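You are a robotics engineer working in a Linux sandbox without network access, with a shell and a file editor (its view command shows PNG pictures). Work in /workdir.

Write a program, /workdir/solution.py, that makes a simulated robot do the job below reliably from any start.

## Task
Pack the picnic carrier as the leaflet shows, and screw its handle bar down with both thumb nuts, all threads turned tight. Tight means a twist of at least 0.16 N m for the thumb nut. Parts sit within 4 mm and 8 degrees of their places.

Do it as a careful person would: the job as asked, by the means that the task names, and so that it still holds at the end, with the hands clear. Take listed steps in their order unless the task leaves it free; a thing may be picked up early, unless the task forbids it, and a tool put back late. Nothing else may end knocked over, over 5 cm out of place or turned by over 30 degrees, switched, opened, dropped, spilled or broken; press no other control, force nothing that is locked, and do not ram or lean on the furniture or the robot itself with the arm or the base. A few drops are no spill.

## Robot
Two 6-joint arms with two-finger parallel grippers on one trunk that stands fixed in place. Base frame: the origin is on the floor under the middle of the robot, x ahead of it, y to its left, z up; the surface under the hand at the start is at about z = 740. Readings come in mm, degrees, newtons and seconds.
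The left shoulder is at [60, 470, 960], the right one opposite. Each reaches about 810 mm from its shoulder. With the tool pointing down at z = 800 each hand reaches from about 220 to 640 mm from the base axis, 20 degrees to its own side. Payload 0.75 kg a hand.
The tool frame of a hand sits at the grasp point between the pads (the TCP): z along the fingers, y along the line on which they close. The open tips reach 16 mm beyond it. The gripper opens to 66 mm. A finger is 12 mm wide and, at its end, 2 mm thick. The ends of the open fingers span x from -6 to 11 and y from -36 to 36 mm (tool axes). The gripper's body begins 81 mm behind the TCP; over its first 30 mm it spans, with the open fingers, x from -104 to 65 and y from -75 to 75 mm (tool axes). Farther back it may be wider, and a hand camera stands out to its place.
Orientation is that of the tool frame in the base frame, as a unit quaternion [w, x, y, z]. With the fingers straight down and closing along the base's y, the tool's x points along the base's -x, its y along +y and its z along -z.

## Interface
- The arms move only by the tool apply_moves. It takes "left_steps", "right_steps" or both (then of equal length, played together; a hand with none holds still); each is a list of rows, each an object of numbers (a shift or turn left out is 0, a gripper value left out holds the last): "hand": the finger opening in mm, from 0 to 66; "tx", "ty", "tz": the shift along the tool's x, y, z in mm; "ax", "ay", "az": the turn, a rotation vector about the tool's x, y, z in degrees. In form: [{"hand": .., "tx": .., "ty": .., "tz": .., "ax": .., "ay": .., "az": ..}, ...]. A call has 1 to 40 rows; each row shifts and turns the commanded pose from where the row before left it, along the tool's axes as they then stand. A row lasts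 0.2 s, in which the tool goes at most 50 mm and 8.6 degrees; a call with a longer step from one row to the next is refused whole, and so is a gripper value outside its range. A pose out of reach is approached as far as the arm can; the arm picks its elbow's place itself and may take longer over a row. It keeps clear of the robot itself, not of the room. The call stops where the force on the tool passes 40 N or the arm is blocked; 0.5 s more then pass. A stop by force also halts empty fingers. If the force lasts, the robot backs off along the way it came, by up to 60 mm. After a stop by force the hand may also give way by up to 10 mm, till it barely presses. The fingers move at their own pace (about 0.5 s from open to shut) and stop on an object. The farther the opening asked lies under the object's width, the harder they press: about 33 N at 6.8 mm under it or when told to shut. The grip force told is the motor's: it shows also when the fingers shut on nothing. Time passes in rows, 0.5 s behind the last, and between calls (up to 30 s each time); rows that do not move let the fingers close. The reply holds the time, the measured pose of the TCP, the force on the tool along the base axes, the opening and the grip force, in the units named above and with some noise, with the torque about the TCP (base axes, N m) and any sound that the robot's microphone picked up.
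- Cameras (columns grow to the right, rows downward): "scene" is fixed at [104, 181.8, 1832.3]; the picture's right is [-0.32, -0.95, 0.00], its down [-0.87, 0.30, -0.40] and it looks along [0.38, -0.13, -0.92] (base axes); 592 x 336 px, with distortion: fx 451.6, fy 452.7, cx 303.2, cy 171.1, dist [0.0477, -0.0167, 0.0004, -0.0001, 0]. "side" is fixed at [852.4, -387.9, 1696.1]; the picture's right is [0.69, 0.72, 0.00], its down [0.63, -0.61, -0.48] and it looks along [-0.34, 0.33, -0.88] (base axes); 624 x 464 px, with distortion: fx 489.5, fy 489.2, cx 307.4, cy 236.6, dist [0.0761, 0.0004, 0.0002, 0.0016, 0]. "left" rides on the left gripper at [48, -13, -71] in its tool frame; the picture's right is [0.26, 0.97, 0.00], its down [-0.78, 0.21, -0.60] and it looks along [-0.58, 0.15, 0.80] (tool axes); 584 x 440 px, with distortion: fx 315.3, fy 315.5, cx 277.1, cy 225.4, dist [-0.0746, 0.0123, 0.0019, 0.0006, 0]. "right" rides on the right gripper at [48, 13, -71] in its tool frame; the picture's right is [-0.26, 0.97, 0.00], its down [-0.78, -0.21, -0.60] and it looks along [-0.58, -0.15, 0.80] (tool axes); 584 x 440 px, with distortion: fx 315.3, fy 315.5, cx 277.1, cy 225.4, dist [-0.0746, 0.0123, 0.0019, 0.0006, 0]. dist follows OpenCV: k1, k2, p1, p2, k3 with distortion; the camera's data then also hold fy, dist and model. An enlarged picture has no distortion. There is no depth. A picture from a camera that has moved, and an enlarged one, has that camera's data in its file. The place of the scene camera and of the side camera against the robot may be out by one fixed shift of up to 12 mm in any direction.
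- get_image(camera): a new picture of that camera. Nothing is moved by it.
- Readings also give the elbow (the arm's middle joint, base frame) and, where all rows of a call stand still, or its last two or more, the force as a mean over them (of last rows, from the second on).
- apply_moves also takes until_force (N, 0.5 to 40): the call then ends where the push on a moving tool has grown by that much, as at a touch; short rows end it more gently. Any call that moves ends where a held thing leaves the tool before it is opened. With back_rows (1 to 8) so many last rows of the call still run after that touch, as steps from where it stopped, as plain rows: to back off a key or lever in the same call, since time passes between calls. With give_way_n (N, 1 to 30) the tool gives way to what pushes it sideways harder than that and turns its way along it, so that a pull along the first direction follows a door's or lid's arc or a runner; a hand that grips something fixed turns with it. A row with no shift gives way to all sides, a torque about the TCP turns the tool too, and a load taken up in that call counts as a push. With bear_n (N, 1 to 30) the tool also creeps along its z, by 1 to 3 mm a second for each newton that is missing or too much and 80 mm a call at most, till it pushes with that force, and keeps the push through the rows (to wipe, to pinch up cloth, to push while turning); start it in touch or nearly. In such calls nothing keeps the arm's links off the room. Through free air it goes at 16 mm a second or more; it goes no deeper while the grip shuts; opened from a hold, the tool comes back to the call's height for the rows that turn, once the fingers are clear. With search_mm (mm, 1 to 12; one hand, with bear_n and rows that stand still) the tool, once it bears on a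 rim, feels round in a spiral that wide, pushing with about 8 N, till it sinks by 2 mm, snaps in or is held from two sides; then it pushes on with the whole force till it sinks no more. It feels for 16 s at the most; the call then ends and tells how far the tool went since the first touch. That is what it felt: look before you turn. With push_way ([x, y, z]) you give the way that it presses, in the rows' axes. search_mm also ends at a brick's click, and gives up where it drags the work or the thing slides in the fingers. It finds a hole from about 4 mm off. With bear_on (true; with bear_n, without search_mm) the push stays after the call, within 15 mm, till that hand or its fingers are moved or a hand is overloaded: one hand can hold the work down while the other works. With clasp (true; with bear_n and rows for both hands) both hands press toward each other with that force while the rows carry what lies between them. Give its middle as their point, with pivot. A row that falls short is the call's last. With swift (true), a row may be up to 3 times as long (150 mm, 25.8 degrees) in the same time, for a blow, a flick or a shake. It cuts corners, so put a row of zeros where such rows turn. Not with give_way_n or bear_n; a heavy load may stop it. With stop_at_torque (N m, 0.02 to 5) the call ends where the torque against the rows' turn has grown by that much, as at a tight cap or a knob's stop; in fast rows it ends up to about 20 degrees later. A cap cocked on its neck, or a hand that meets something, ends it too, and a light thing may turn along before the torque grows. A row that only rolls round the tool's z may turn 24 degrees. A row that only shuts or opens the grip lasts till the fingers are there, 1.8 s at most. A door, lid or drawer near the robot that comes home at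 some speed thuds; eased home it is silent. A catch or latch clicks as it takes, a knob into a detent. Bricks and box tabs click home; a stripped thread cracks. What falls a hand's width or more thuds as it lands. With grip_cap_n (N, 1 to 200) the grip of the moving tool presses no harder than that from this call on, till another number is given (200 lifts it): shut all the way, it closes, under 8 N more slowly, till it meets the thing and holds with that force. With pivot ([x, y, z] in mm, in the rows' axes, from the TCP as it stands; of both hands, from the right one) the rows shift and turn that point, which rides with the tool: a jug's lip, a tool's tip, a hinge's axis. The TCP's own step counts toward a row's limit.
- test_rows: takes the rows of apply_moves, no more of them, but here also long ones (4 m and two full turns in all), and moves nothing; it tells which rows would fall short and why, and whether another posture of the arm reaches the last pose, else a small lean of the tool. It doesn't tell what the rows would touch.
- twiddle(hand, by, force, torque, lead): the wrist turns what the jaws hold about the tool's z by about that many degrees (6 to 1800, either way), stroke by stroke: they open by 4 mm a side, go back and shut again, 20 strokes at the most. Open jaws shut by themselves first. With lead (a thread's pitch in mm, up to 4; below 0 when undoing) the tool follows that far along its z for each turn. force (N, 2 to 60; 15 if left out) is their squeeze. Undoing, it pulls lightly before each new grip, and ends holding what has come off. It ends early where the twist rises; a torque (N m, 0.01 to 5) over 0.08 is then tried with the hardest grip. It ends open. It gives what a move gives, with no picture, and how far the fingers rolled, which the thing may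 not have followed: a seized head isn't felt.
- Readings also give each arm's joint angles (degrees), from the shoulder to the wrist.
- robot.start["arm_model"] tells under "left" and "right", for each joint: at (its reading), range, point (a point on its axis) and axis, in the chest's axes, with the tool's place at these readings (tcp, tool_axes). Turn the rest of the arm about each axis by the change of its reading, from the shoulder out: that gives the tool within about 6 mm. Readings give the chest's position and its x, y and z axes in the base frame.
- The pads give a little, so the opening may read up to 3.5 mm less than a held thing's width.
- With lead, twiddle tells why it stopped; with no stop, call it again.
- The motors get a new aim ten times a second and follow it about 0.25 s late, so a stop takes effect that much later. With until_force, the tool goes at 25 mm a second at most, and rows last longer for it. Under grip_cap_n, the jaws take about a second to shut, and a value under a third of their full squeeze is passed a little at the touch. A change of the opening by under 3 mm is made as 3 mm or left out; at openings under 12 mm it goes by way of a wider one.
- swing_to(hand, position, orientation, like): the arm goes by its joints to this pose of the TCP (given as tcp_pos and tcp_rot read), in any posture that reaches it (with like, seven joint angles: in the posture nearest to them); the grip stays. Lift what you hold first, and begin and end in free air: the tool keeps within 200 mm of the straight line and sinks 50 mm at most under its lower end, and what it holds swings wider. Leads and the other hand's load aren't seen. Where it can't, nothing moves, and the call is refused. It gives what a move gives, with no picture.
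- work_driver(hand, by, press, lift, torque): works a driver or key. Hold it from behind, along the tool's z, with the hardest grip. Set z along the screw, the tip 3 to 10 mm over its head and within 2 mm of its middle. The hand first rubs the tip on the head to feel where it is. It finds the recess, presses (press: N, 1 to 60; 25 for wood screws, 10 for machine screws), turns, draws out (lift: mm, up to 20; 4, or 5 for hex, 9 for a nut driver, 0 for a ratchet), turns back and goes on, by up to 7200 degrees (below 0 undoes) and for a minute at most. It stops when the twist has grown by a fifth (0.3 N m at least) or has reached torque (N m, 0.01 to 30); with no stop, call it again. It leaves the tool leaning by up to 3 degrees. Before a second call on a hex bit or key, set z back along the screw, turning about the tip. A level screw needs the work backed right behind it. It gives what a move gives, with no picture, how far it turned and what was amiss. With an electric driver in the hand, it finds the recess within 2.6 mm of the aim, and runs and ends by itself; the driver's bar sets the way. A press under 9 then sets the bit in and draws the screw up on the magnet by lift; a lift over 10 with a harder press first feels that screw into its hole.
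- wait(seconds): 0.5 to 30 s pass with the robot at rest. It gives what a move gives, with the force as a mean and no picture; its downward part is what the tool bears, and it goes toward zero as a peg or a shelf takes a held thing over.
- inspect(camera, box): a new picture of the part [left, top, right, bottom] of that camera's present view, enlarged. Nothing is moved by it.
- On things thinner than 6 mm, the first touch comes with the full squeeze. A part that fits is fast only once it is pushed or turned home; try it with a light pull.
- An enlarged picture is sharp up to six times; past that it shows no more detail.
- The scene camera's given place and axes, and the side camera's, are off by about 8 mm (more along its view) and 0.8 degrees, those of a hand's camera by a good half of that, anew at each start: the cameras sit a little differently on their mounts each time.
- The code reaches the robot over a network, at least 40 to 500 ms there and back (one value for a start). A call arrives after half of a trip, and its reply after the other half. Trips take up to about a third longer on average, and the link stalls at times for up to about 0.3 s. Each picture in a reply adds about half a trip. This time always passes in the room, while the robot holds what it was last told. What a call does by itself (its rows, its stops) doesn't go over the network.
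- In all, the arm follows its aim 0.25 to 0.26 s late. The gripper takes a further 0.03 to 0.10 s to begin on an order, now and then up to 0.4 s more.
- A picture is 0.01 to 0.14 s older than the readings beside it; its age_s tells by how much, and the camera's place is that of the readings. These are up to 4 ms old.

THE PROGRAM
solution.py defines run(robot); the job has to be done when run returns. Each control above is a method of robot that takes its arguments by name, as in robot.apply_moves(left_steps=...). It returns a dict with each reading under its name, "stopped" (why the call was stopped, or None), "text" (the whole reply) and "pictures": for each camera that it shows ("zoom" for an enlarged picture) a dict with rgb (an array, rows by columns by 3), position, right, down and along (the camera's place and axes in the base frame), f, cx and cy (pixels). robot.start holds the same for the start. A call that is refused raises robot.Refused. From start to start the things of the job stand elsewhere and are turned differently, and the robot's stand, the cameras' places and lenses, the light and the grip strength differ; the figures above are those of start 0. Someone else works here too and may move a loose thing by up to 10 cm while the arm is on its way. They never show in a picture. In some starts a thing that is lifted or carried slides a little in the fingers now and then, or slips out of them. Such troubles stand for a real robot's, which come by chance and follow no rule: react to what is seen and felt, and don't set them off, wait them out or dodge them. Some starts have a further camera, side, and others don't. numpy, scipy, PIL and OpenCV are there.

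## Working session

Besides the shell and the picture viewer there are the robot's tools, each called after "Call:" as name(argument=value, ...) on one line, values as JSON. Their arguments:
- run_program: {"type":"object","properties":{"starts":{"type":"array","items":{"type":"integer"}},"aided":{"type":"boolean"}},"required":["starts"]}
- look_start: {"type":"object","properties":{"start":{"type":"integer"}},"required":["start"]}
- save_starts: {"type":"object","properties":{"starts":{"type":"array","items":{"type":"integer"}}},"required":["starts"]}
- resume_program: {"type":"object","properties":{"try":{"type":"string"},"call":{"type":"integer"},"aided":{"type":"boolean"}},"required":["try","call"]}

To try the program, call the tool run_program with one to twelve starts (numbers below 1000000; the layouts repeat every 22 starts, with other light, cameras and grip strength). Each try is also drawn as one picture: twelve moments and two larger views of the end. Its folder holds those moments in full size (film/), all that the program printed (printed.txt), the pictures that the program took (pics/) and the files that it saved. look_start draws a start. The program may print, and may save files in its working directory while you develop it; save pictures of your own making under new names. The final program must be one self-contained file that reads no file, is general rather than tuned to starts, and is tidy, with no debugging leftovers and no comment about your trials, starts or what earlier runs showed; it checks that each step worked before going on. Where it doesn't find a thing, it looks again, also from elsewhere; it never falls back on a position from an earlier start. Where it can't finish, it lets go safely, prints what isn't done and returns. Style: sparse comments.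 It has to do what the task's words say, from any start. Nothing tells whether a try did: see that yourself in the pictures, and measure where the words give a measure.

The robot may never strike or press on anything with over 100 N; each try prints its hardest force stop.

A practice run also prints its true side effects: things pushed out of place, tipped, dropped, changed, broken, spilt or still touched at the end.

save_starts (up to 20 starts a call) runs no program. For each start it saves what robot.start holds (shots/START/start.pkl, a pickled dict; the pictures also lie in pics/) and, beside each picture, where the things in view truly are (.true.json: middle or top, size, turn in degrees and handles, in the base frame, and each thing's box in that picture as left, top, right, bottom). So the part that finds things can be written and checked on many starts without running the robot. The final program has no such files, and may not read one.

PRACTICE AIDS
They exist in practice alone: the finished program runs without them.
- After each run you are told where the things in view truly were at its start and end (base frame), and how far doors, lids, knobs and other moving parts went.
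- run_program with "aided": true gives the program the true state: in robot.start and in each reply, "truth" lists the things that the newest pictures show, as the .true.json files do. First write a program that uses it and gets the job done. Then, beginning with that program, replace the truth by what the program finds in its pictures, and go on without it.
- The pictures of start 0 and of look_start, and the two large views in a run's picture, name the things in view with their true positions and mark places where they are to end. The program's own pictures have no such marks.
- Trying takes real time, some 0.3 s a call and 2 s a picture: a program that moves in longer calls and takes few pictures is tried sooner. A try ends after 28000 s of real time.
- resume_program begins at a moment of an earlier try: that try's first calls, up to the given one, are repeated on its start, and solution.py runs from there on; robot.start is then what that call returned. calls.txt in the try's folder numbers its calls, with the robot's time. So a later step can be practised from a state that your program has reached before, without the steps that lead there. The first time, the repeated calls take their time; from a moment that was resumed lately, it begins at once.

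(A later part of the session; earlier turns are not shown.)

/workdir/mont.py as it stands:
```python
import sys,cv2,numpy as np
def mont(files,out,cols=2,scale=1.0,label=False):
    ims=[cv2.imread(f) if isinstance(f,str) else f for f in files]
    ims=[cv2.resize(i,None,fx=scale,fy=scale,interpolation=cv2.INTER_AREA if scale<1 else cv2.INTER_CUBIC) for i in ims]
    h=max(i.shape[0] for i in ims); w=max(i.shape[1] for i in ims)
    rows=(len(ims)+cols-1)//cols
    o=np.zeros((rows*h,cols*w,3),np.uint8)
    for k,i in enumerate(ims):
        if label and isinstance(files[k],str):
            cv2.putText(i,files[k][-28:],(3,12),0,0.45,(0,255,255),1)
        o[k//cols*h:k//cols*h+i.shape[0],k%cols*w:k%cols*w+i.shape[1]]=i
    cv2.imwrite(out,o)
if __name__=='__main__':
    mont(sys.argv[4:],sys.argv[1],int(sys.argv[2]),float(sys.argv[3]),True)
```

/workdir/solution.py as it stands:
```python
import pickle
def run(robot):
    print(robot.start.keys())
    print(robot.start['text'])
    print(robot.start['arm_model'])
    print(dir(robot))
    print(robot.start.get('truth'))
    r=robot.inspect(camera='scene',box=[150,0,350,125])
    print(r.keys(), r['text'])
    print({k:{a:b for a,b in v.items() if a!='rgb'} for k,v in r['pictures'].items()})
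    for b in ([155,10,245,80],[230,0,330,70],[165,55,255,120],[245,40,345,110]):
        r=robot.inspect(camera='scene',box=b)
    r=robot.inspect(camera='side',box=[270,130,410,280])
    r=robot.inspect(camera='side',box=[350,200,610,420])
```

```bash
cd /workdir; python3 mont.py /tmp/m.png 3 1 $(for i in 0 1 2 3 4 5 6 7 8 9 10 11; do echo shots/$i/pics/000_scene.png; done); python3 mont.py /tmp/m2.png 3 1 $(for i in 12 13 14 15 16 17 18 19; do echo shots/$i/pics/000_scene.png; done)
python3 - <<'E'
import json,pickle
for s in range(20):
    d=pickle.load(open(f'shots/{s}/start.pkl','rb'))
    T={}
    for c in d['pictures']:
        for t in json.load(open(f'shots/{s}/pics/000_{c}.true.json'))['things']:
            T[(t['name'],tuple(t['centre']))]=t
    print(s,list(d['pictures']),{k:v['rgb'].shape[:2] for k,v in d['pictures'].items()},d['pictures']['scene']['position'],d['left_tcp_pos'],d['right_tcp_pos'], d['chest position'])
    print('   ',' | '.join(f"{k[0]} {int(k[1][0])},{int(k[1][1])},{int(t['foot_top_z'][0])} {int(t['yaw'])} {'x'.join(str(int(x)) for x in t['size'])}" for k,t in T.items()))
E
```

```text
0 ['scene', 'right', 'left', 'side'] {'scene': (336, 592), 'right': (440, 584), 'left': (440, 584), 'side': (464, 624)} [ 104.   181.8 1832.3] [335.2, 113.4, 1013.9] [366.4, -200.1, 1008.4] [-0.1, -0.1, 959.9]
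    carrier frame 502,53,740 -94 254x136x192 | green tier 604,469,740 -87 110x110x46 | white tier 441,424,740 6 110x110x46 | pink tier 591,286,740 99 110x110x46 | cross divider 347,-39,740 -85 98x98x31 | tier lid 442,265,740 -86 110x110x29 | sake flask 632,-129,740 -117 44x44x116 | sake cup 663,-335,740 130 43x43x29 | sake flask 658,-40,740 7 44x44x116 | sake cup 360,-164,740 135 43x43x29 | spice shaker 493,-141,740 19 28x28x80 | handle bar 443,-394,740 28 262x36x49 | thumb nut 288,-178,740 -65 27x27x16 | thumb nut 508,-239,740 47 27x27x16
1 ['scene', 'right', 'left', 'side'] {'scene': (336, 592), 'right': (440, 584), 'left': (440, 584), 'side': (464, 624)} [ -61.1  289.4 2181.7] [372.0, 254.7, 996.7] [281.6, -61.6, 1047.0] [0.1, 0.0, 959.9]
    carrier frame 431,146,740 66 254x136x192 | green tier 594,617,740 42 110x110x46 | white tier 335,600,740 -166 110x110x46 | pink tier 600,419,740 -171 110x110x46 | cross divider 330,-94,740 73 98x98x31 | tier lid 431,409,740 -129 110x110x29 | sake flask 624,309,740 82 44x44x116 | sake cup 595,46,740 -57 43x43x29 | sake flask 503,-111,740 5 44x44x116 | sake cup 607,130,740 -119 43x43x29 | spice shaker 393,-350,740 159 28x28x80 | handle bar 550,-233,740 -4 262x36x49 | thumb nut 517,-373,740 -61 27x27x16 | thumb nut 364,-216,740 -22 27x27x16
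2 ['scene', 'right', 'left', 'side'] {'scene': (336, 592), 'right': (440, 584), 'left': (440, 584), 'side': (464, 624)} [  64.8  120.3 1868.5] [344.9, 74.9, 973.0] [351.5, -225.8, 1021.6] [0.0, 0.1, 960.0]
    carrier frame 558,-47,740 -75 254x136x192 | green tier 567,411,740 -151 110x110x46 | white tier 347,415,740 -121 110x110x46 | pink tier 578,245,740 -117 110x110x46 | cross divider 339,-55,740 126 98x98x31 | tier lid 340,123,740 149 110x110x29 | sake flask 362,-381,740 -117 44x44x116 | sake cup 553,-357,740 -96 43x43x29 | sake flask 556,-270,740 98 44x44x116 | sake cup 739,-293,740 -169 43x43x29 | spice shaker 291,-349,740 46 28x28x80 | handle bar 440,-533,740 -152 262x36x49 | thumb nut 359,-216,740 91 27x27x16 | thumb nut 410,-166,740 -168 27x27x16
3 ['scene', 'right', 'left', 'side'] {'scene': (336, 592), 'right': (440, 584), 'left': (440, 584), 'side': (464, 624)} [ 326.3  423.4 1915.2] [384.6, 161.3, 973.7] [357.9, -215.6, 1049.9] [-0.0, 0.2, 959.8]
    carrier frame 499,38,740 146 254x136x192 | green tier 624,478,740 -38 110x110x46 | white tier 428,435,740 -133 110x110x46 | pink tier 557,278,740 -95 110x110x46 | cross divider 549,-266,740 99 98x98x31 | tier lid 372,271,740 -172 110x110x29 | sake flask 322,-172,740 1 44x44x116 | sake cup 372,-297,740 139 43x43x29 | sake flask 388,-205,740 78 44x44x116 | sake cup 455,-372,740 -2 43x43x29 | spice shaker 604,-400,740 96 28x28x80 | handle bar 700,-341,740 70 262x36x49 | thumb nut 637,-131,740 -117 27x27x16 | thumb nut 518,-130,740 90 27x27x16
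4 ['scene', 'right', 'left', 'side'] {'scene': (336, 592), 'right': (440, 584), 'left': (440, 584), 'side': (464, 624)} [ 501.5  -25.2 1936.7] [347.6, 56.3, 972.2] [300.5, -187.7, 1078.9] [0.1, -0.1, 960.1]
    carrier frame 394,-10,740 178 254x136x192 | green tier 578,336,740 119 110x110x46 | white tier 361,351,740 35 110x110x46 | pink tier 531,172,740 93 110x110x46 | cross divider 314,-342,740 9 98x98x31 | tier lid 331,170,740 143 110x110x29 | sake flask 561,-200,740 -141 44x44x116 | sake cup 588,-22,740 172 43x43x29 | sake flask 325,-183,740 71 44x44x116 | sake cup 440,-249,740 -87 43x43x29 | spice shaker 407,-350,740 17 28x28x80 | handle bar 496,-519,740 -52 262x36x49 | thumb nut 419,-157,740 -6 27x27x16 | thumb nut 242,-136,740 -60 27x27x16 | leaflet 745,-60,740 -92 420x193x265
5 ['scene', 'right', 'left', 'side'] {'scene': (336, 592), 'right': (440, 584), 'left': (440, 584), 'side': (464, 624)} [  91.2  330.9 1879.5] [334.5, 114.3, 1024.5] [355.5, -219.7, 1018.6] [0.0, 0.1, 960.0]
    carrier frame 463,0,740 104 254x136x192 | green tier 680,508,740 -36 110x110x46 | white tier 358,448,740 28 110x110x46 | pink tier 664,265,740 -120 110x110x46 | cross divider 308,-252,740 -3 98x98x31 | tier lid 351,265,740 148 110x110x29 | sake flask 480,-191,740 -116 44x44x116 | sake cup 637,-122,740 -180 43x43x29 | sake flask 529,-286,740 6 44x44x116 | sake cup 291,-39,740 113 43x43x29 | spice shaker 397,-193,740 43 28x28x80 | handle bar 550,-394,740 7 262x36x49 | thumb nut 421,-319,740 103 27x27x16 | thumb nut 593,-188,740 105 27x27x16
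6 ['scene', 'right', 'left', 'side'] {'scene': (336, 592), 'right': (440, 584), 'left': (440, 584), 'side': (464, 624)} [ 516.6  251.  1890.9] [323.4, 143.3, 996.7] [311.2, -167.9, 1054.8] [-0.1, 0.1, 960.0]
    carrier frame 478,117,740 -5 254x136x192 | green tier 529,479,740 -43 110x110x46 | white tier 354,501,740 160 110x110x46 | pink tier 518,304,740 172 110x110x46 | cross divider 321,-155,740 12 98x98x31 | tier lid 325,284,740 -178 110x110x29 | sake flask 323,-274,740 48 44x44x116 | sake cup 419,-14,740 -155 43x43x29 | sake flask 554,-142,740 115 44x44x116 | sake cup 674,-248,740 140 43x43x29 | spice shaker 429,-129,740 -116 28x28x80 | handle bar 413,-363,740 178 262x36x49 | thumb nut 500,-14,740 145 27x27x16 | thumb nut 603,-51,740 161 27x27x16
7 ['scene', 'right', 'left', 'side'] {'scene': (336, 592), 'right': (440, 584), 'left': (440, 584), 'side': (464, 624)} [ 164.8   71.5 1968.6] [346.7, 64.0, 1013.6] [405.4, -324.8, 1030.6] [0.1, 0.0, 959.8]
    carrier frame 516,7,740 -25 254x136x192 | green tier 638,462,740 -98 110x110x46 | white tier 462,460,740 -122 110x110x46 | pink tier 630,238,740 -61 110x110x46 | cross divider 412,-224,740 -87 98x98x31 | tier lid 393,217,740 -151 110x110x29 | sake flask 322,-213,740 2 44x44x116 | sake cup 563,-153,740 97 43x43x29 | sake flask 631,-284,740 50 44x44x116 | sake cup 480,-333,740 -173 43x43x29 | spice shaker 678,-142,740 -116 28x28x80 | handle bar 579,-480,740 150 262x36x49 | thumb nut 508,-263,740 -126 27x27x16 | thumb nut 334,-66,740 -108 27x27x16
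8 ['scene', 'right', 'left', 'side'] {'scene': (336, 592), 'right': (440, 584), 'left': (440, 584), 'side': (464, 624)} [ 163.9   35.1 1898.9] [274.0, 93.1, 1062.4] [307.4, -175.0, 1058.0] [-0.0, -0.2, 959.9]
    carrier frame 446,41,740 89 254x136x192 | green tier 667,529,740 -108 110x110x46 | white tier 450,500,740 -103 110x110x46 | pink tier 579,289,740 146 110x110x46 | cross divider 323,-161,740 80 98x98x31 | tier lid 362,341,740 -76 110x110x29 | sake flask 725,-229,740 -57 44x44x116 | sake cup 325,169,740 38 43x43x29 | sake flask 594,-213,740 -74 44x44x116 | sake cup 474,-181,740 -41 43x43x29 | spice shaker 560,-116,740 132 28x28x80 | handle bar 473,-379,740 70 262x36x49 | thumb nut 584,-34,740 72 27x27x16 | thumb nut 308,-57,740 35 27x27x16
9 ['scene', 'right', 'left', 'side'] {'scene': (336, 592), 'right': (440, 584), 'left': (440, 584), 'side': (464, 624)} [ 234.8   94.5 1923.3] [422.9, 275.1, 1017.4] [343.7, -75.3, 1005.5] [-0.1, -0.0, 960.1]
    carrier frame 468,184,740 -178 254x136x192 | green tier 661,520,740 0 110x110x46 | white tier 418,502,740 -137 110x110x46 | pink tier 612,355,740 9 110x110x46 | cross divider 440,-86,740 -128 98x98x31 | tier lid 427,333,740 -87 110x110x29 | sake flask 353,31,740 -128 44x44x116 | sake cup 583,-11,740 52 43x43x29 | sake flask 566,-168,740 -95 44x44x116 | sake cup 384,-291,740 -80 43x43x29 | spice shaker 487,41,740 90 28x28x80 | handle bar 576,-303,740 -158 262x36x49 | thumb nut 636,92,740 79 27x27x16 | thumb nut 629,-138,740 -77 27x27x16 | leaflet 817,164,740 -91 420x193x265
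10 ['scene', 'right', 'left', 'side'] {'scene': (336, 592), 'right': (440, 584), 'left': (440, 584), 'side': (464, 624)} [ 202.   124.9 1914.4] [324.1, 141.9, 1046.7] [326.2, -134.5, 1044.7] [0.0, -0.1, 960.1]
    carrier frame 431,75,740 151 254x136x192 | green tier 642,474,740 104 110x110x46 | white tier 390,535,740 -99 110x110x46 | pink tier 614,319,740 -72 110x110x46 | cross divider 516,-206,740 3 98x98x31 | tier lid 383,288,740 -115 110x110x29 | sake flask 427,-415,740 8 44x44x116 | sake cup 397,-105,740 99 43x43x29 | sake flask 292,-283,740 -172 44x44x116 | sake cup 636,160,740 -125 43x43x29 | spice shaker 618,-105,740 -149 28x28x80 | handle bar 477,-350,740 0 262x36x49 | thumb nut 616,-241,740 143 27x27x16 | thumb nut 321,-213,740 111 27x27x16
11 ['scene', 'right', 'left', 'side'] {'scene': (336, 592), 'right': (440, 584), 'left': (440, 584), 'side': (464, 624)} [ 670.8  -56.2 1933.7] [275.1, 91.8, 1063.2] [302.2, -184.1, 1084.0] [-0.1, 0.1, 960.0]
    carrier frame 478,9,740 -92 254x136x192 | green tier 635,430,740 167 110x110x46 | white tier 464,518,740 -1 110x110x46 | pink tier 567,269,740 -97 110x110x46 | cross divider 329,-73,740 -10 98x98x31 | tier lid 363,319,740 144 110x110x29 | sake flask 542,-252,740 -93 44x44x116 | sake cup 363,106,740 4 43x43x29 | sake flask 649,-250,740 -67 44x44x116 | sake cup 698,-429,740 -118 43x43x29 | spice shaker 614,-122,740 71 28x28x80 | handle bar 443,-356,740 -22 262x36x49 | thumb nut 368,-171,740 162 27x27x16 | thumb nut 301,-234,740 -177 27x27x16
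12 ['scene', 'right', 'left', 'side'] {'scene': (336, 592), 'right': (440, 584), 'left': (440, 584), 'side': (464, 624)} [ 258.2  135.7 1889.3] [260.2, 127.7, 1081.9] [345.8, -62.0, 972.1] [0.1, 0.1, 960.0]
    carrier frame 428,207,740 2 254x136x192 | green tier 587,584,740 6 110x110x46 | white tier 374,567,740 -79 110x110x46 | pink tier 586,403,740 -73 110x110x46 | cross divider 416,-99,740 -106 98x98x31 | tier lid 388,386,740 3 110x110x29 | sake flask 576,-115,740 -127 44x44x116 | sake cup 414,15,740 151 43x43x29 | sake flask 296,-156,740 -44 44x44x116 | sake cup 578,-11,740 0 43x43x29 | spice shaker 464,77,740 -78 28x28x80 | handle bar 497,-313,740 -175 262x36x49 | thumb nut 380,-241,740 6 27x27x16 | thumb nut 458,-219,740 77 27x27x16
13 ['scene', 'right', 'left', 'side'] {'scene': (336, 592), 'right': (440, 584), 'left': (440, 584), 'side': (464, 624)} [ 358.8   69.1 1897.2] [332.4, 122.4, 1051.6] [372.1, -243.0, 1038.7] [-0.0, -0.0, 960.2]
    carrier frame 424,7,740 175 254x136x192 | green tier 629,323,740 20 110x110x46 | white tier 368,376,740 -53 110x110x46 | pink tier 586,170,740 -90 110x110x46 | cross divider 513,-167,740 57 98x98x31 | tier lid 363,205,740 -126 110x110x29 | sake flask 638,-140,740 40 44x44x116 | sake cup 379,-167,740 140 43x43x29 | sake flask 288,-214,740 -35 44x44x116 | sake cup 669,-364,740 42 43x43x29 | spice shaker 349,-356,740 -8 28x28x80 | handle bar 481,-440,740 52 262x36x49 | thumb nut 293,-108,740 -50 27x27x16 | thumb nut 395,-286,740 -146 27x27x16
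14 ['scene', 'right', 'left', 'side'] {'scene': (336, 592), 'right': (440, 584), 'left': (440, 584), 'side': (464, 624)} [ 114.8 -262.2 2173.6] [337.9, 101.9, 971.6] [383.9, -161.6, 972.7] [0.1, 0.0, 960.1]
    carrier frame 488,-7,740 -96 254x136x192 | green tier 600,402,740 -63 110x110x46 | white tier 399,403,740 53 110x110x46 | pink tier 512,232,740 142 110x110x46 | cross divider 318,-301,740 -162 98x98x31 | tier lid 359,230,740 88 110x110x29 | sake flask 362,29,740 -21 44x44x116 | sake cup 516,-242,740 169 43x43x29 | sake flask 452,-347,740 115 44x44x116 | sake cup 644,-122,740 -157 43x43x29 | spice shaker 575,-373,740 172 28x28x80 | handle bar 474,-443,740 -2 262x36x49 | thumb nut 659,-254,740 -10 27x27x16 | thumb nut 292,-58,740 156 27x27x16
15 ['scene', 'right', 'left', 'side'] {'scene': (336, 592), 'right': (440, 584), 'left': (440, 584), 'side': (464, 624)} [ 193.7  173.8 1882. ] [343.9, 80.4, 1031.5] [393.5, -255.4, 1043.6] [0.0, -0.0, 960.2]
    carrier frame 352,39,740 -90 254x136x192 | green tier 623,435,740 158 110x110x46 | white tier 369,450,740 -79 110x110x46 | pink tier 469,261,740 -106 110x110x46 | cross divider 367,-155,740 -90 98x98x31 | tier lid 319,268,740 -90 110x110x29 | sake flask 504,-82,740 88 44x44x116 | sake cup 510,-199,740 10 43x43x29 | sake flask 597,140,740 125 44x44x116 | sake cup 376,-267,740 -105 43x43x29 | spice shaker 481,118,740 58 28x28x80 | handle bar 409,-443,740 47 262x36x49 | thumb nut 742,-277,740 45 27x27x16 | thumb nut 622,-385,740 -4 27x27x16
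16 ['scene', 'right', 'left', 'side'] {'scene': (336, 592), 'right': (440, 584), 'left': (440, 584), 'side': (464, 624)} [ 214.8  255.  1869.1] [319.4, 152.6, 1050.7] [326.2, -134.9, 1023.3] [-0.2, 0.0, 960.2]
    carrier frame 452,-17,740 -89 254x136x192 | green tier 647,424,740 -166 110x110x46 | white tier 452,439,740 -8 110x110x46 | pink tier 571,234,740 -172 110x110x46 | cross divider 370,-318,740 -84 98x98x31 | tier lid 278,206,740 -96 110x110x29 | sake flask 568,104,740 161 44x44x116 | sake cup 303,-200,740 85 43x43x29 | sake flask 341,-123,740 -13 44x44x116 | sake cup 549,-296,740 -138 43x43x29 | spice shaker 500,-227,740 8 28x28x80 | handle bar 506,-487,740 110 262x36x49 | thumb nut 571,-78,740 -151 27x27x16 | thumb nut 302,-58,740 135 27x27x16
17 ['scene', 'right', 'left', 'side'] {'scene': (336, 592), 'right': (440, 584), 'left': (440, 584), 'side': (464, 624)} [ 572.7  188.6 1996.6] [339.8, 94.1, 971.8] [444.9, -285.1, 1011.6] [0.0, 0.1, 959.9]
    carrier frame 469,36,740 -93 254x136x192 | green tier 579,516,740 -155 110x110x46 | white tier 397,502,740 -68 110x110x46 | pink tier 563,282,740 27 110x110x46 | cross divider 316,105,740 158 98x98x31 | tier lid 378,254,740 92 110x110x29 | sake flask 680,-253,740 91 44x44x116 | sake cup 296,-350,740 27 43x43x29 | sake flask 522,-212,740 -168 44x44x116 | sake cup 329,-272,740 -37 43x43x29 | spice shaker 595,-189,740 -90 28x28x80 | handle bar 607,-458,740 -163 262x36x49 | thumb nut 386,-163,740 121 27x27x16 | thumb nut 330,-113,740 -27 27x27x16
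18 ['scene', 'right', 'left', 'side'] {'scene': (336, 592), 'right': (440, 584), 'left': (440, 584), 'side': (464, 624)} [ 166.3  135.4 1810.7] [362.2, 209.0, 1008.2] [337.4, -102.1, 1035.4] [-0.0, 0.0, 959.9]
    carrier frame 440,19,740 0 254x136x192 | green tier 710,406,740 -113 110x110x46 | white tier 493,476,740 91 110x110x46 | pink tier 579,211,740 115 110x110x46 | cross divider 320,-211,740 107 98x98x31 | tier lid 351,276,740 -60 110x110x29 | sake flask 643,81,740 -142 44x44x116 | sake cup 495,-104,740 -64 43x43x29 | sake flask 487,-200,740 -159 44x44x116 | sake cup 628,-90,740 -44 43x43x29 | spice shaker 631,-278,740 -107 28x28x80 | handle bar 461,-372,740 -14 262x36x49 | thumb nut 280,-84,740 77 27x27x16 | thumb nut 413,-100,740 81 27x27x16
19 ['scene', 'right', 'left', 'side'] {'scene': (336, 592), 'right': (440, 584), 'left': (440, 584), 'side': (464, 624)} [ 213.1 -103.7 1950.5] [338.3, 101.6, 1030.6] [350.7, -228.3, 1029.7] [0.0, -0.1, 960.0]
    carrier frame 490,-32,740 -87 254x136x192 | green tier 689,368,740 -21 110x110x46 | white tier 440,441,740 16 110x110x46 | pink tier 490,209,740 -90 110x110x46 | cross divider 386,-302,740 -107 98x98x31 | tier lid 304,121,740 -173 110x110x29 | sake flask 338,-106,740 105 44x44x116 | sake cup 300,-3,740 155 43x43x29 | sake flask 631,-332,740 88 44x44x116 | sake cup 533,-232,740 127 43x43x29 | spice shaker 378,-469,740 -166 28x28x80 | handle bar 593,-496,740 -4 262x36x49 | thumb nut 648,-128,740 12 27x27x16 | thumb nut 655,-426,740 -134 27x27x16
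```

View /tmp/m.png

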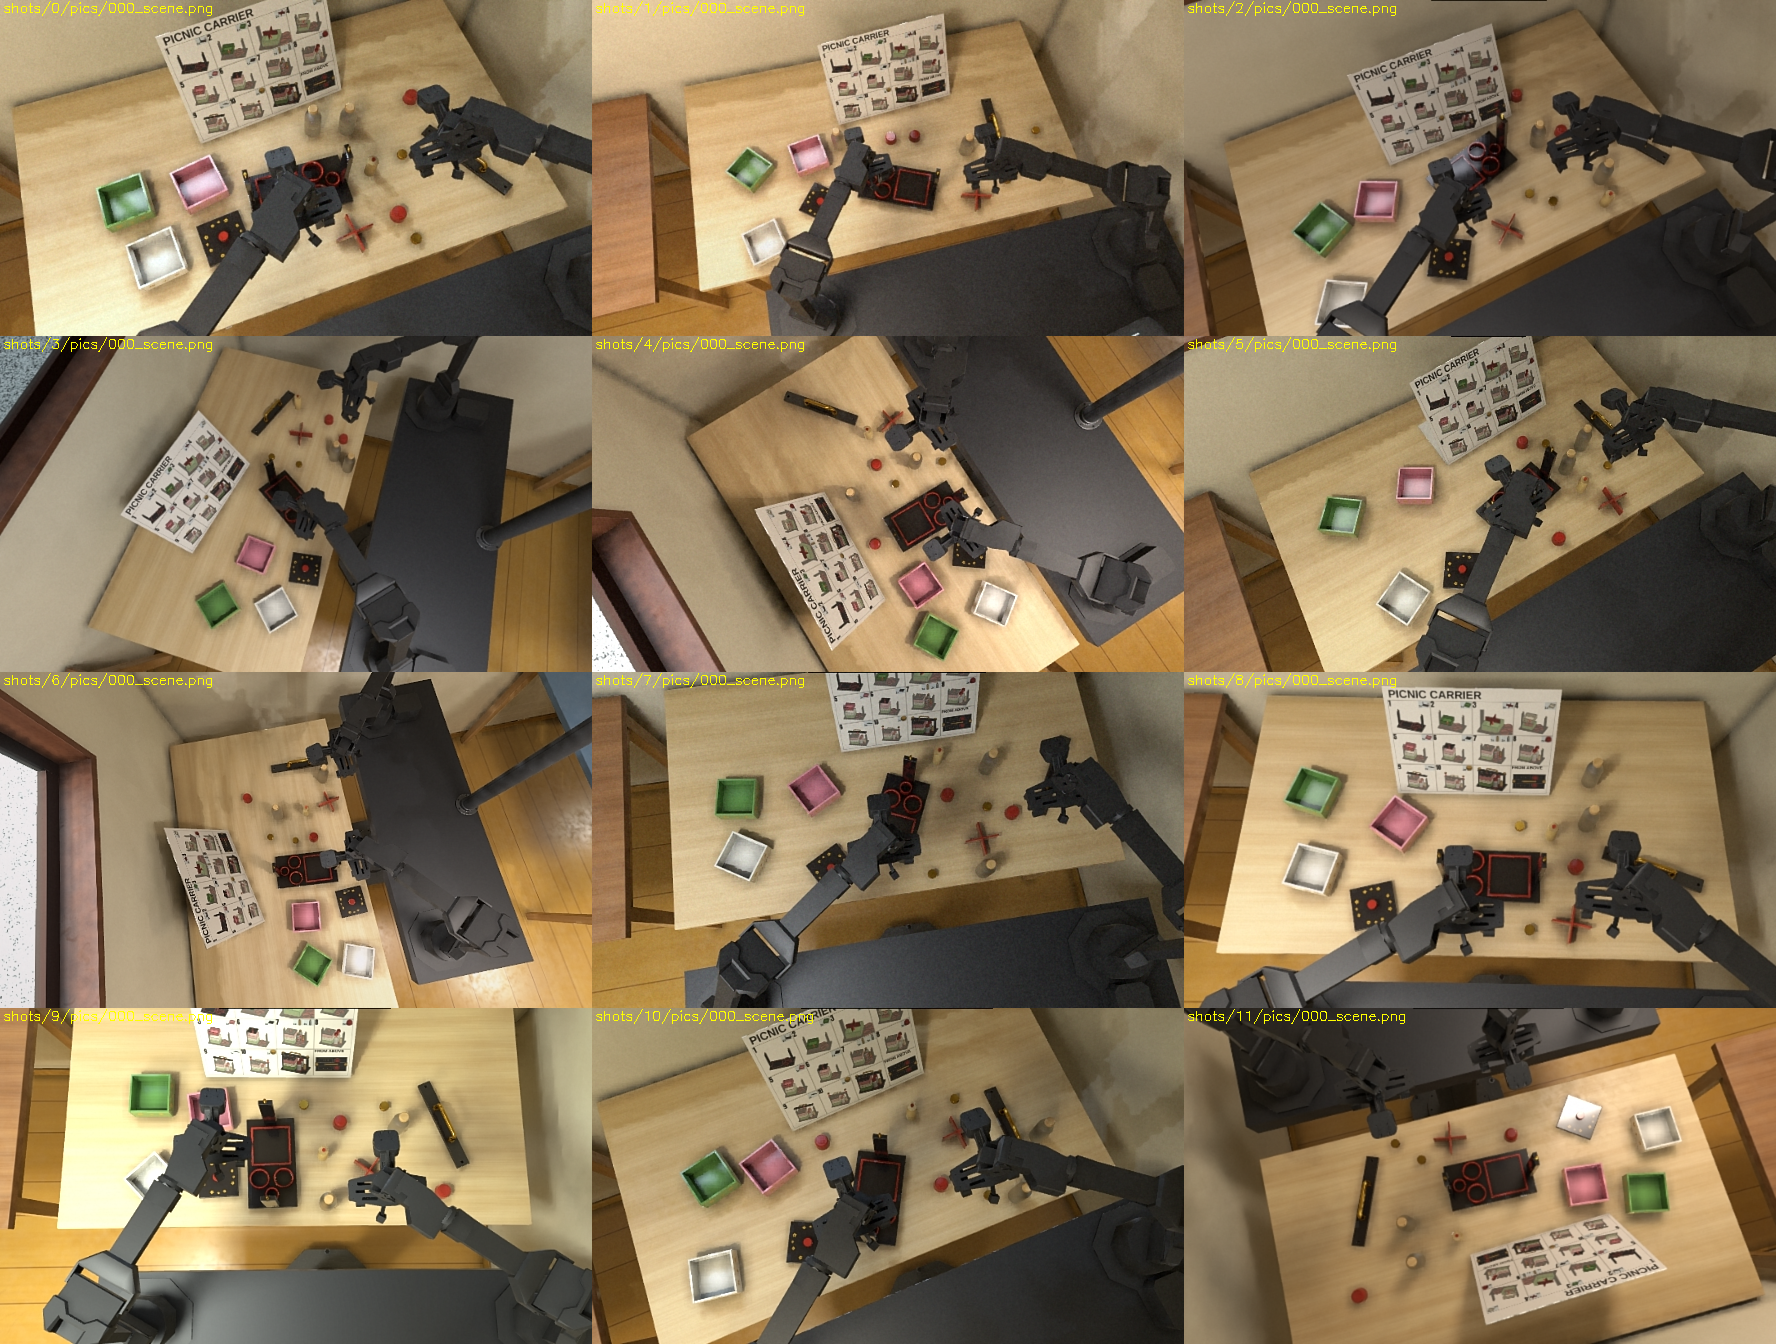

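```bash
cd /workdir; cat > lay.py <<'E'
import json,pickle,glob,numpy as np,cv2
def things(s):
    T={}
    for f in sorted(glob.glob(f'shots/{s}/pics/000_*.true.json')):
        for t in json.load(open(f))['things']:
            T[(t['name'],tuple(t['centre']))]=t
    return list(T.values())
if __name__=='__main__':
    for s in (0,22,1,23):
        print(s,[(t['name'][:7],t['centre'][:2],t['yaw']) for t in things(s)][:4])
    print([ (s,list(pickle.load(open(f'shots/{s}/start.pkl','rb'))['pictures'])) for s in list(range(20))+list(range(22,42)) if len(pickle.load(open(f'shots/{s}/start.pkl','rb'))['pictures'])!=4])
    for s in list(range(20))+list(range(22,42)):
        for t in things(s):
            if t['name']=='leaflet': print(s,t)
    ims=[]
    k=0.3
    for s in range(20):
        im=np.full((int(750*k),int(1400*k),3),255,np.uint8)
        P=lambda x,y:(int((700-y)*k),int((900-x)*k))
        for sy in (470,-470):
            cv2.circle(im,P(60,sy),int(590*k),(200,200,0),1); cv2.circle(im,P(60,sy),int(690*k),(220,220,220),1)
        for t in things(s):
            c=np.array(t['centre'][:2]);a=np.radians(t['yaw']);R=np.array([[np.cos(a),-np.sin(a)],[np.sin(a),np.cos(a)]])
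            w,h=t['size'][0]/2,t['size'][1]/2
            col={'sake cup':(0,0,255),'thumb nut':(0,180,220),'sake flask':(120,120,120),'spice shaker':(0,120,120),'cross divider':(0,0,160),'green tier':(0,160,0),'pink tier':(200,100,255)}.get(t['name'],(0,0,0))
            if w<25: cv2.circle(im,P(*c),int(w*k),col,-1)
            else: cv2.polylines(im,[np.array([P(*(c+R@[i*w,j*h])) for i,j in((1,1),(1,-1),(-1,-1),(-1,1))])],True,col,1)
            if t['name']=='carrier frame': cv2.circle(im,P(*(c+R@[50,0])),6,(0,0,255),1)
        cv2.putText(im,str(s),(5,20),0,0.6,(0,0,0),1);cv2.rectangle(im,(0,0),im.shape[1::-1],(0,0,0),1)
        ims.append(im)
    from mont import mont
    mont(ims,'/tmp/m.png',4)
E
python3 lay.py
```

```text
0 [('carrier', [502.0, 53.0], -94.0), ('green t', [604.0, 469.0], -87.0), ('white t', [441.0, 424.0], 6.0), ('pink ti', [591.0, 286.0], 99.0)]
22 [('carrier', [502.0, 53.0], -94.0), ('green t', [604.0, 469.0], -87.0), ('white t', [440.0, 424.0], 6.0), ('pink ti', [591.0, 286.0], 99.0)]
1 [('carrier', [431.0, 146.0], 66.0), ('green t', [594.0, 617.0], 42.0), ('white t', [335.0, 600.0], -166.0), ('pink ti', [600.0, 419.0], -171.0)]
23 [('carrier', [431.0, 146.0], 66.0), ('green t', [593.0, 617.0], 42.0), ('white t', [335.0, 600.0], -166.0), ('pink ti', [599.0, 419.0], -171.0)]
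[]
4 {'name': 'leaflet', 'centre': [745.0, -60.0, 873.0], 'size': [420.0, 193.0, 265.0], 'yaw': -92.0, 'tilt': 0, 'foot_top_z': [740.0, 1005.0], 'box': [146, 45, 308, 230]}
9 {'name': 'leaflet', 'centre': [817.0, 164.0, 873.0], 'size': [420.0, 193.0, 265.0], 'yaw': -91.0, 'tilt': 0, 'foot_top_z': [740.0, 1005.0], 'box': [414, 132, 596, 345]}
26 {'name': 'leaflet', 'centre': [745.0, -60.0, 873.0], 'size': [420.0, 193.0, 265.0], 'yaw': -92.0, 'tilt': 0, 'foot_top_z': [740.0, 1005.0], 'box': [117, 51, 294, 256]}
33 {'name': 'leaflet', 'centre': [764.0, 109.0, 873.0], 'size': [420.0, 193.0, 265.0], 'yaw': -89.0, 'tilt': 0, 'foot_top_z': [740.0, 1005.0], 'box': [216, 19, 416, 199]}
```

View /tmp/m.png

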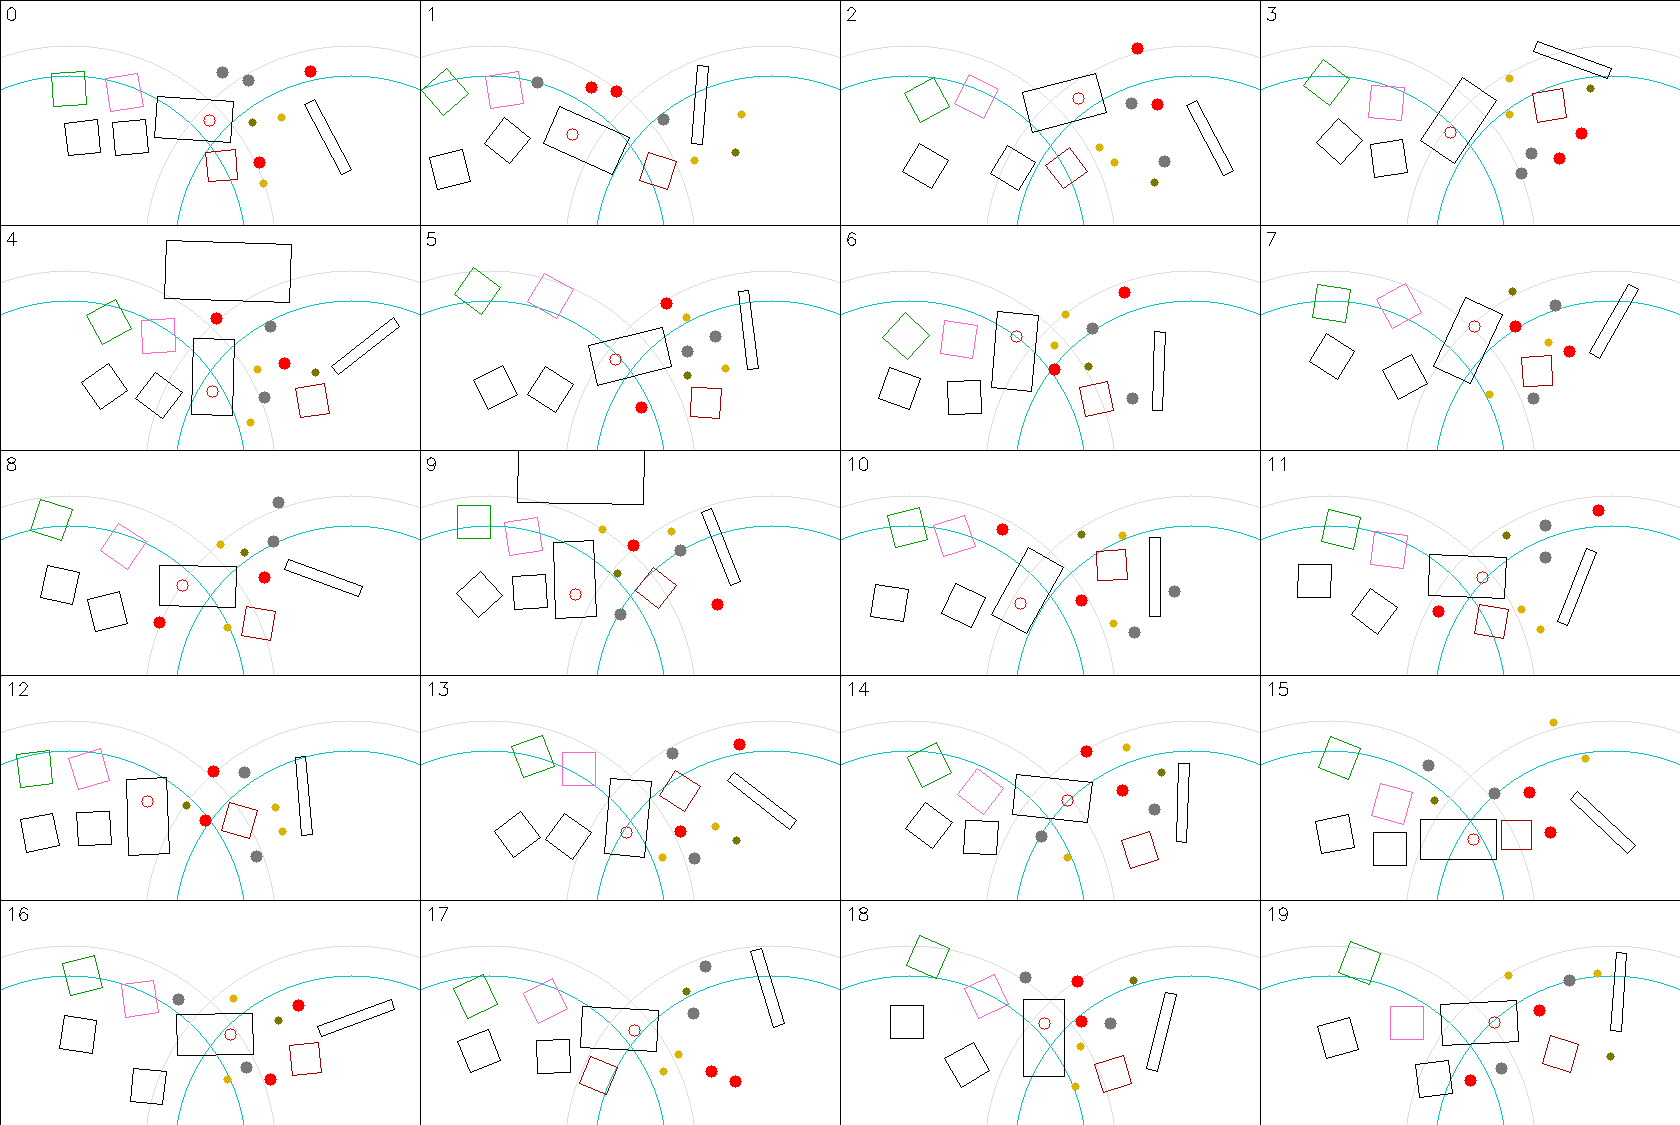

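```bash
mkdir -p /workdir/dev; cd /workdir; cat > dev/xlib.py <<'E'
import numpy as np, pickle, cv2, time
from scipy.spatial.transform import Rotation as Rot
np.set_printoptions(precision=2,suppress=True,linewidth=160)
def rv(v): return Rot.from_rotvec(np.radians(v)).as_matrix()
def tov(R): return np.degrees(Rot.from_matrix(R).as_rotvec())
def q2R(q): return Rot.from_quat([q[1],q[2],q[3],q[0]]).as_matrix()
def R2q(R):
    q=Rot.from_matrix(R).as_quat(); return [float(q[3]),float(q[0]),float(q[1]),float(q[2])]
DOWN=np.diag([-1.,1,-1])
def ori(yaw,tilt=0,az=0):
    return rv([0,0,az])@rv([0,-tilt,0])@rv([0,0,yaw-az])@DOWN
class Rec:
    def __init__(s,robot):
        s.r=robot; s.log=[('start',{},robot.start)]; s.st=dict(robot.start); s.cmd={}
        for h in('left','right'): s.sync(h)
    def sync(s,h): s.cmd[h]=s.pose(h)
    def pose(s,h): return np.array(s.st[h+'_tcp_pos'],float),q2R(s.st[h+'_tcp_rot'])
    def call(s,name,**k):
        r=getattr(s.r,name)(**k); s.log.append((name,k,r))
        s.st.update({a:b for a,b in r.items() if a!='pictures'}); return r
    def save(s): pickle.dump(s.log,open('log.pkl','wb'))
    def rows(s,h,p,R,hand=None,v=30,w=7):
        p0,R0=s.cmd[h]; d=np.array(p)-p0; a=tov(R0.T@R)
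        n=int(max(1,np.ceil(np.linalg.norm(d)/v),np.ceil(np.linalg.norm(a)/w))); out=[]
        for i in range(n):
            t=(R0@rv(a*i/n)).T@d/n
            r=dict(zip('tx ty tz ax ay az'.split(),map(float,[*t,*(a/n)])))
            if hand is not None: r['hand']=hand
            out.append(r)
        s.cmd[h]=(np.array(p,float),R); return out
    def go(s,h,p,R=None,hand=None,v=30,w=7,tag='',still=0,**k):
        if R is None: R=s.cmd[h][1]
        rows=s.rows(h,p,R,hand,v,w)+[{'tx':0.}]*still
        for i in range(0,len(rows),40): r=s.call('apply_moves',**{h+'_steps':rows[i:i+40]},**k)
        s.rep(h,tag,r); return r
    def rep(s,h,tag,r):
        pm,Rm=s.pose(h); p,R=s.cmd[h]
        print(tag,h,'t',s.st['time'],'cmd',p,'err',pm-p,tov(Rm@R.T),'F',s.st[h+'_ft_force'],'gap',s.st[h+'_finger_gap'],s.st[h+'_finger_force'],r['stopped'],list(r.get('pictures',{})))
    def img(s,c): return s.call('get_image',camera=c)['pictures'][c]
    def zoom(s,c,box): return s.call('inspect',camera=c,box=[int(b) for b in box])['pictures']['zoom']
    def zoom_at(s,c,P,half):
        cam=s.log[0][2]['pictures'][c]; d=np.array(P)-cam['position']; z=d@cam['along']
        u=cam['cx']+cam['f']*(d@cam['right'])/z; v=cam['cy']+cam['f']*(d@cam['down'])/z
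        H,W=cam['rgb'].shape[:2]; b=half*cam['f']/z; a=b*W/H
        return s.zoom(c,[max(0,u-a),max(0,v-b),min(W,u+a),min(H,v+b)])
E
cat > dev/x1.py <<'E'
def run(robot):
    r=Rec(robot)
    try:
        x=r.go('left',[340,300,1010],ori(0),tag='a'); print(x['text'])
        for i in range(3): r.go('left',r.cmd['left'][0],tag='same')
        for i in range(6): r.go('left',r.cmd['left'][0]+[1,0,0],tag='+x')
        for i in range(6): r.go('left',r.cmd['left'][0]+[0,-1,0],tag='-y')
        for i in range(6): r.go('left',r.cmd['left'][0]+[0,0,1],tag='+z')
        for i in range(8): r.go('left',r.cmd['left'][0]+[0,0,-1],tag='-z')
        x=r.call('wait',seconds=2); r.rep('left','wait',x); print(x['text'])
        r.go('left',[340,150,1100],ori(0),tag='b')
        r.go('right',[340,-150,1100],ori(0),tag='b')
        r.zoom_at('side',[340,150,1190],160)
        r.zoom_at('scene',[340,150,1190],160)
        R=rv([55,0,0])@ori(90)
        r.go('right',[340,-60,1140],R,tag='look')
        r.img('right')
        for yaw in (45,90,135):
            r.go('left',[340,150,1100],ori(yaw),tag='b'); r.img('right')
        r.go('left',[340,150,1100],ori(90),hand=20,tag='b'); r.img('right'); r.img('left')
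        r.go('left',[340,150,1100],ori(90),hand=0,tag='b',still=2); r.img('right'); r.img('left')
        r.go('left',[340,150,1100],ori(0),hand=0,tag='b',still=2); r.img('right')
    finally: r.save()
E
cat dev/xlib.py dev/x1.py > solution.py
```

```text
(no output)
```

Call:
run_program(starts=[0], aided=true)

```text
start 0: the program ran to its end; ended at 60 s after 51 calls; force stops 0; side effects: none; picture: runs/004_start0/film.png
truly, at the start (base frame, mm): carrier frame middle [502.0, 53.0, 836.0], turned -94.0 degrees; green tier middle [604.0, 469.0, 763.0], turned -87.0 degrees; white tier middle [441.0, 424.0, 763.0], turned 6.0 degrees; pink tier middle [591.0, 286.0, 763.0], turned 99.0 degrees; cross divider middle [347.0, -39.0, 755.0], turned -85.0 degrees; tier lid middle [442.0, 265.0, 754.0], turned -86.0 degrees; sake flask middle [632.0, -129.0, 798.0], turned -117.0 degrees; sake cup middle [663.0, -335.0, 754.0], turned 130.0 degrees; sake flask middle [658.0, -40.0, 798.0], turned 7.0 degrees; sake cup middle [360.0, -164.0, 754.0], turned 135.0 degrees; spice shaker middle [493.0, -141.0, 780.0], turned 19.0 degrees; handle bar middle [443.0, -394.0, 765.0], turned 28.0 degrees; thumb nut middle [288.0, -178.0, 748.0], turned -65.0 degrees; thumb nut middle [508.0, -239.0, 748.0], turned 47.0 degrees
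truly, at the end (base frame, mm): carrier frame middle [502.0, 53.0, 836.0], turned -94.0 degrees; green tier middle [604.0, 469.0, 763.0], turned -87.0 degrees; white tier middle [441.0, 424.0, 763.0], turned 6.0 degrees; pink tier middle [591.0, 286.0, 763.0], turned 99.0 degrees; cross divider middle [347.0, -39.0, 755.0], turned -85.0 degrees; tier lid middle [442.0, 265.0, 754.0], turned -86.0 degrees; sake flask middle [632.0, -129.0, 798.0], turned -117.0 degrees; sake cup middle [663.0, -335.0, 754.0], turned 130.0 degrees; sake flask middle [658.0, -40.0, 798.0], turned 7.0 degrees; sake cup middle [360.0, -164.0, 754.0], turned 135.0 degrees; spice shaker middle [493.0, -141.0, 780.0], turned 19.0 degrees; handle bar middle [443.0, -394.0, 765.0], turned 28.0 degrees; thumb nut middle [288.0, -178.0, 748.0], turned -65.0 degrees; thumb nut middle [508.0, -239.0, 748.0], turned 47.0 degrees
57  0.    0.11] F [-1.8, 2.6, 0.4] gap 65.9 0.0 None []
-z left t 27.6 cmd [ 346.  294. 1011.] err [0.3 0.7 3.2] [-0.8  -0.34  0.11] F [1.4, 0.8, 3.0] gap 65.9 0.1 None []
-z left t 28.6 cmd [ 346.  294. 1010.] err [0.2 0.7 4.1] [-0.8  -0.23  0.11] F [1.1, 0.8, 2.7] gap 65.9 0.2 None []
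-z left t 29.6 cmd [ 346.  294. 1009.] err [0.8 0.3 4.9] [-0.92 -0.34  0.11] F [1.2, -0.1, 2.8] gap 65.9 0.1 None []
-z left t 30.6 cmd [ 346.  294. 1008.] err [1.1 0.4 4.7] [-0.92 -0.34  0.11] F [1.4, 0.4, 3.3] gap 65.9 0.0 None []
wait left t 33.3 cmd [ 346.  294. 1008.] err [0.7 0.3 3.6] [-0.8  -0.34  0.11] F [1.8, -0.3, 3.3] gap 65.9 0.0 None []
time: 33.3
left_tcp_pos: [346.7, 294.3, 1011.6]
left_tcp_rot: [0.003, -0.001, 1.0, -0.007]
left_ft_force: [1.8, -0.3, 3.3]
left_mean force: [1.69, -0.59, 3.41]
left_wrist_torque: [0.1, 0.05, -0.02]
left_finger_gap: 65.9
left_finger_force: 0.0
left_joint angles: [31.2, -4.1, 0.0, 104.0, 0.6, 79.4, 31.1]
left_elbow: [93.0, 449.9, 1262.9]
right_tcp_pos: [366.4, -199.9, 1008.7]
right_tcp_rot: [-0.009, -0.001, 1.0, -0.007]
right_ft_force: [-0.7, -1.0, -0.4]
right_mean force: [-0.63, -0.52, 0.01]
right_wrist_torque: [-0.01, -0.03, -0.01]
right_finger_gap: 65.9
right_finger_force: 0.1
right_joint angles: [41.3, 10.9, 0.0, 85.8, 0.1, 84.6, 41.2]
right_elbow: [146.0, -394.1, 1242.9]
chest position: [-0.1, -0.1, 959.9]
chest axes: [[1.0, 0.0, 0.0], [0.0, 1.0, 0.0], [0.0, 0.0, 1.0]]
b left t 35.3 cmd [ 340.  150. 1100.] err [-2.3  3.6 -1.1] [-0.34  0.23  0.  ] F [-7.1, 7.8, -5.5] gap 65.9 0.1 None []
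b right t 36.9 cmd [ 340. -150. 1100.] err [-0.2 -2.8  0.7] [ 0.   -0.23 -0.11] F [-5.9, -7.7, -5.7] gap 65.9 0.1 None []
look right t 41.5 cmd [ 340.  -60. 1140.] err [-2.7 -1.   0.5] [-0.28 -0.29  0.21] F [-4.9, -2.9, -1.7] gap 65.9 0.1 None []
b left t 44.1 cmd [ 340.  150. 1100.] err [-0.1  2.   0.3] [-0.04  0.11  0.03] F [-5.3, 7.3, -5.3] gap 65.9 0.1 None []
b left t 46.7 cmd [ 340.  150. 1100.] err [0.3 1.  0.3] [-0.16  0.   -0.32] F [-0.8, 1.9, -0.8] gap 65.9 0.1 None []
b left t 49.3 cmd [ 340.  150. 1100.] err [0.  1.  0.2] [-0.21  0.09 -8.49] F [1.7, -1.6, 1.3] gap 65.9 0.1 None []
b left t 51.9 cmd [ 340.  150. 1100.] err [-0.2  1.   0.3] [-0.16  0.16 -8.03] F [-5.6, 5.0, -3.6] gap 20.3 0.1 None []
b left t 54.4 cmd [ 340.  150. 1100.] err [-0.2  1.3  0.6] [-0.24  0.24 -8.11] F [-5.0, 5.9, -5.4] gap 0.0 23.7 None []
b left t 59.0 cmd [ 340.  150. 1100.] err [0.2 1.4 0.7] [-0.23  0.11 -7.91] F [-3.8, 2.6, -1.1] gap 0.0 23.8 None []
```

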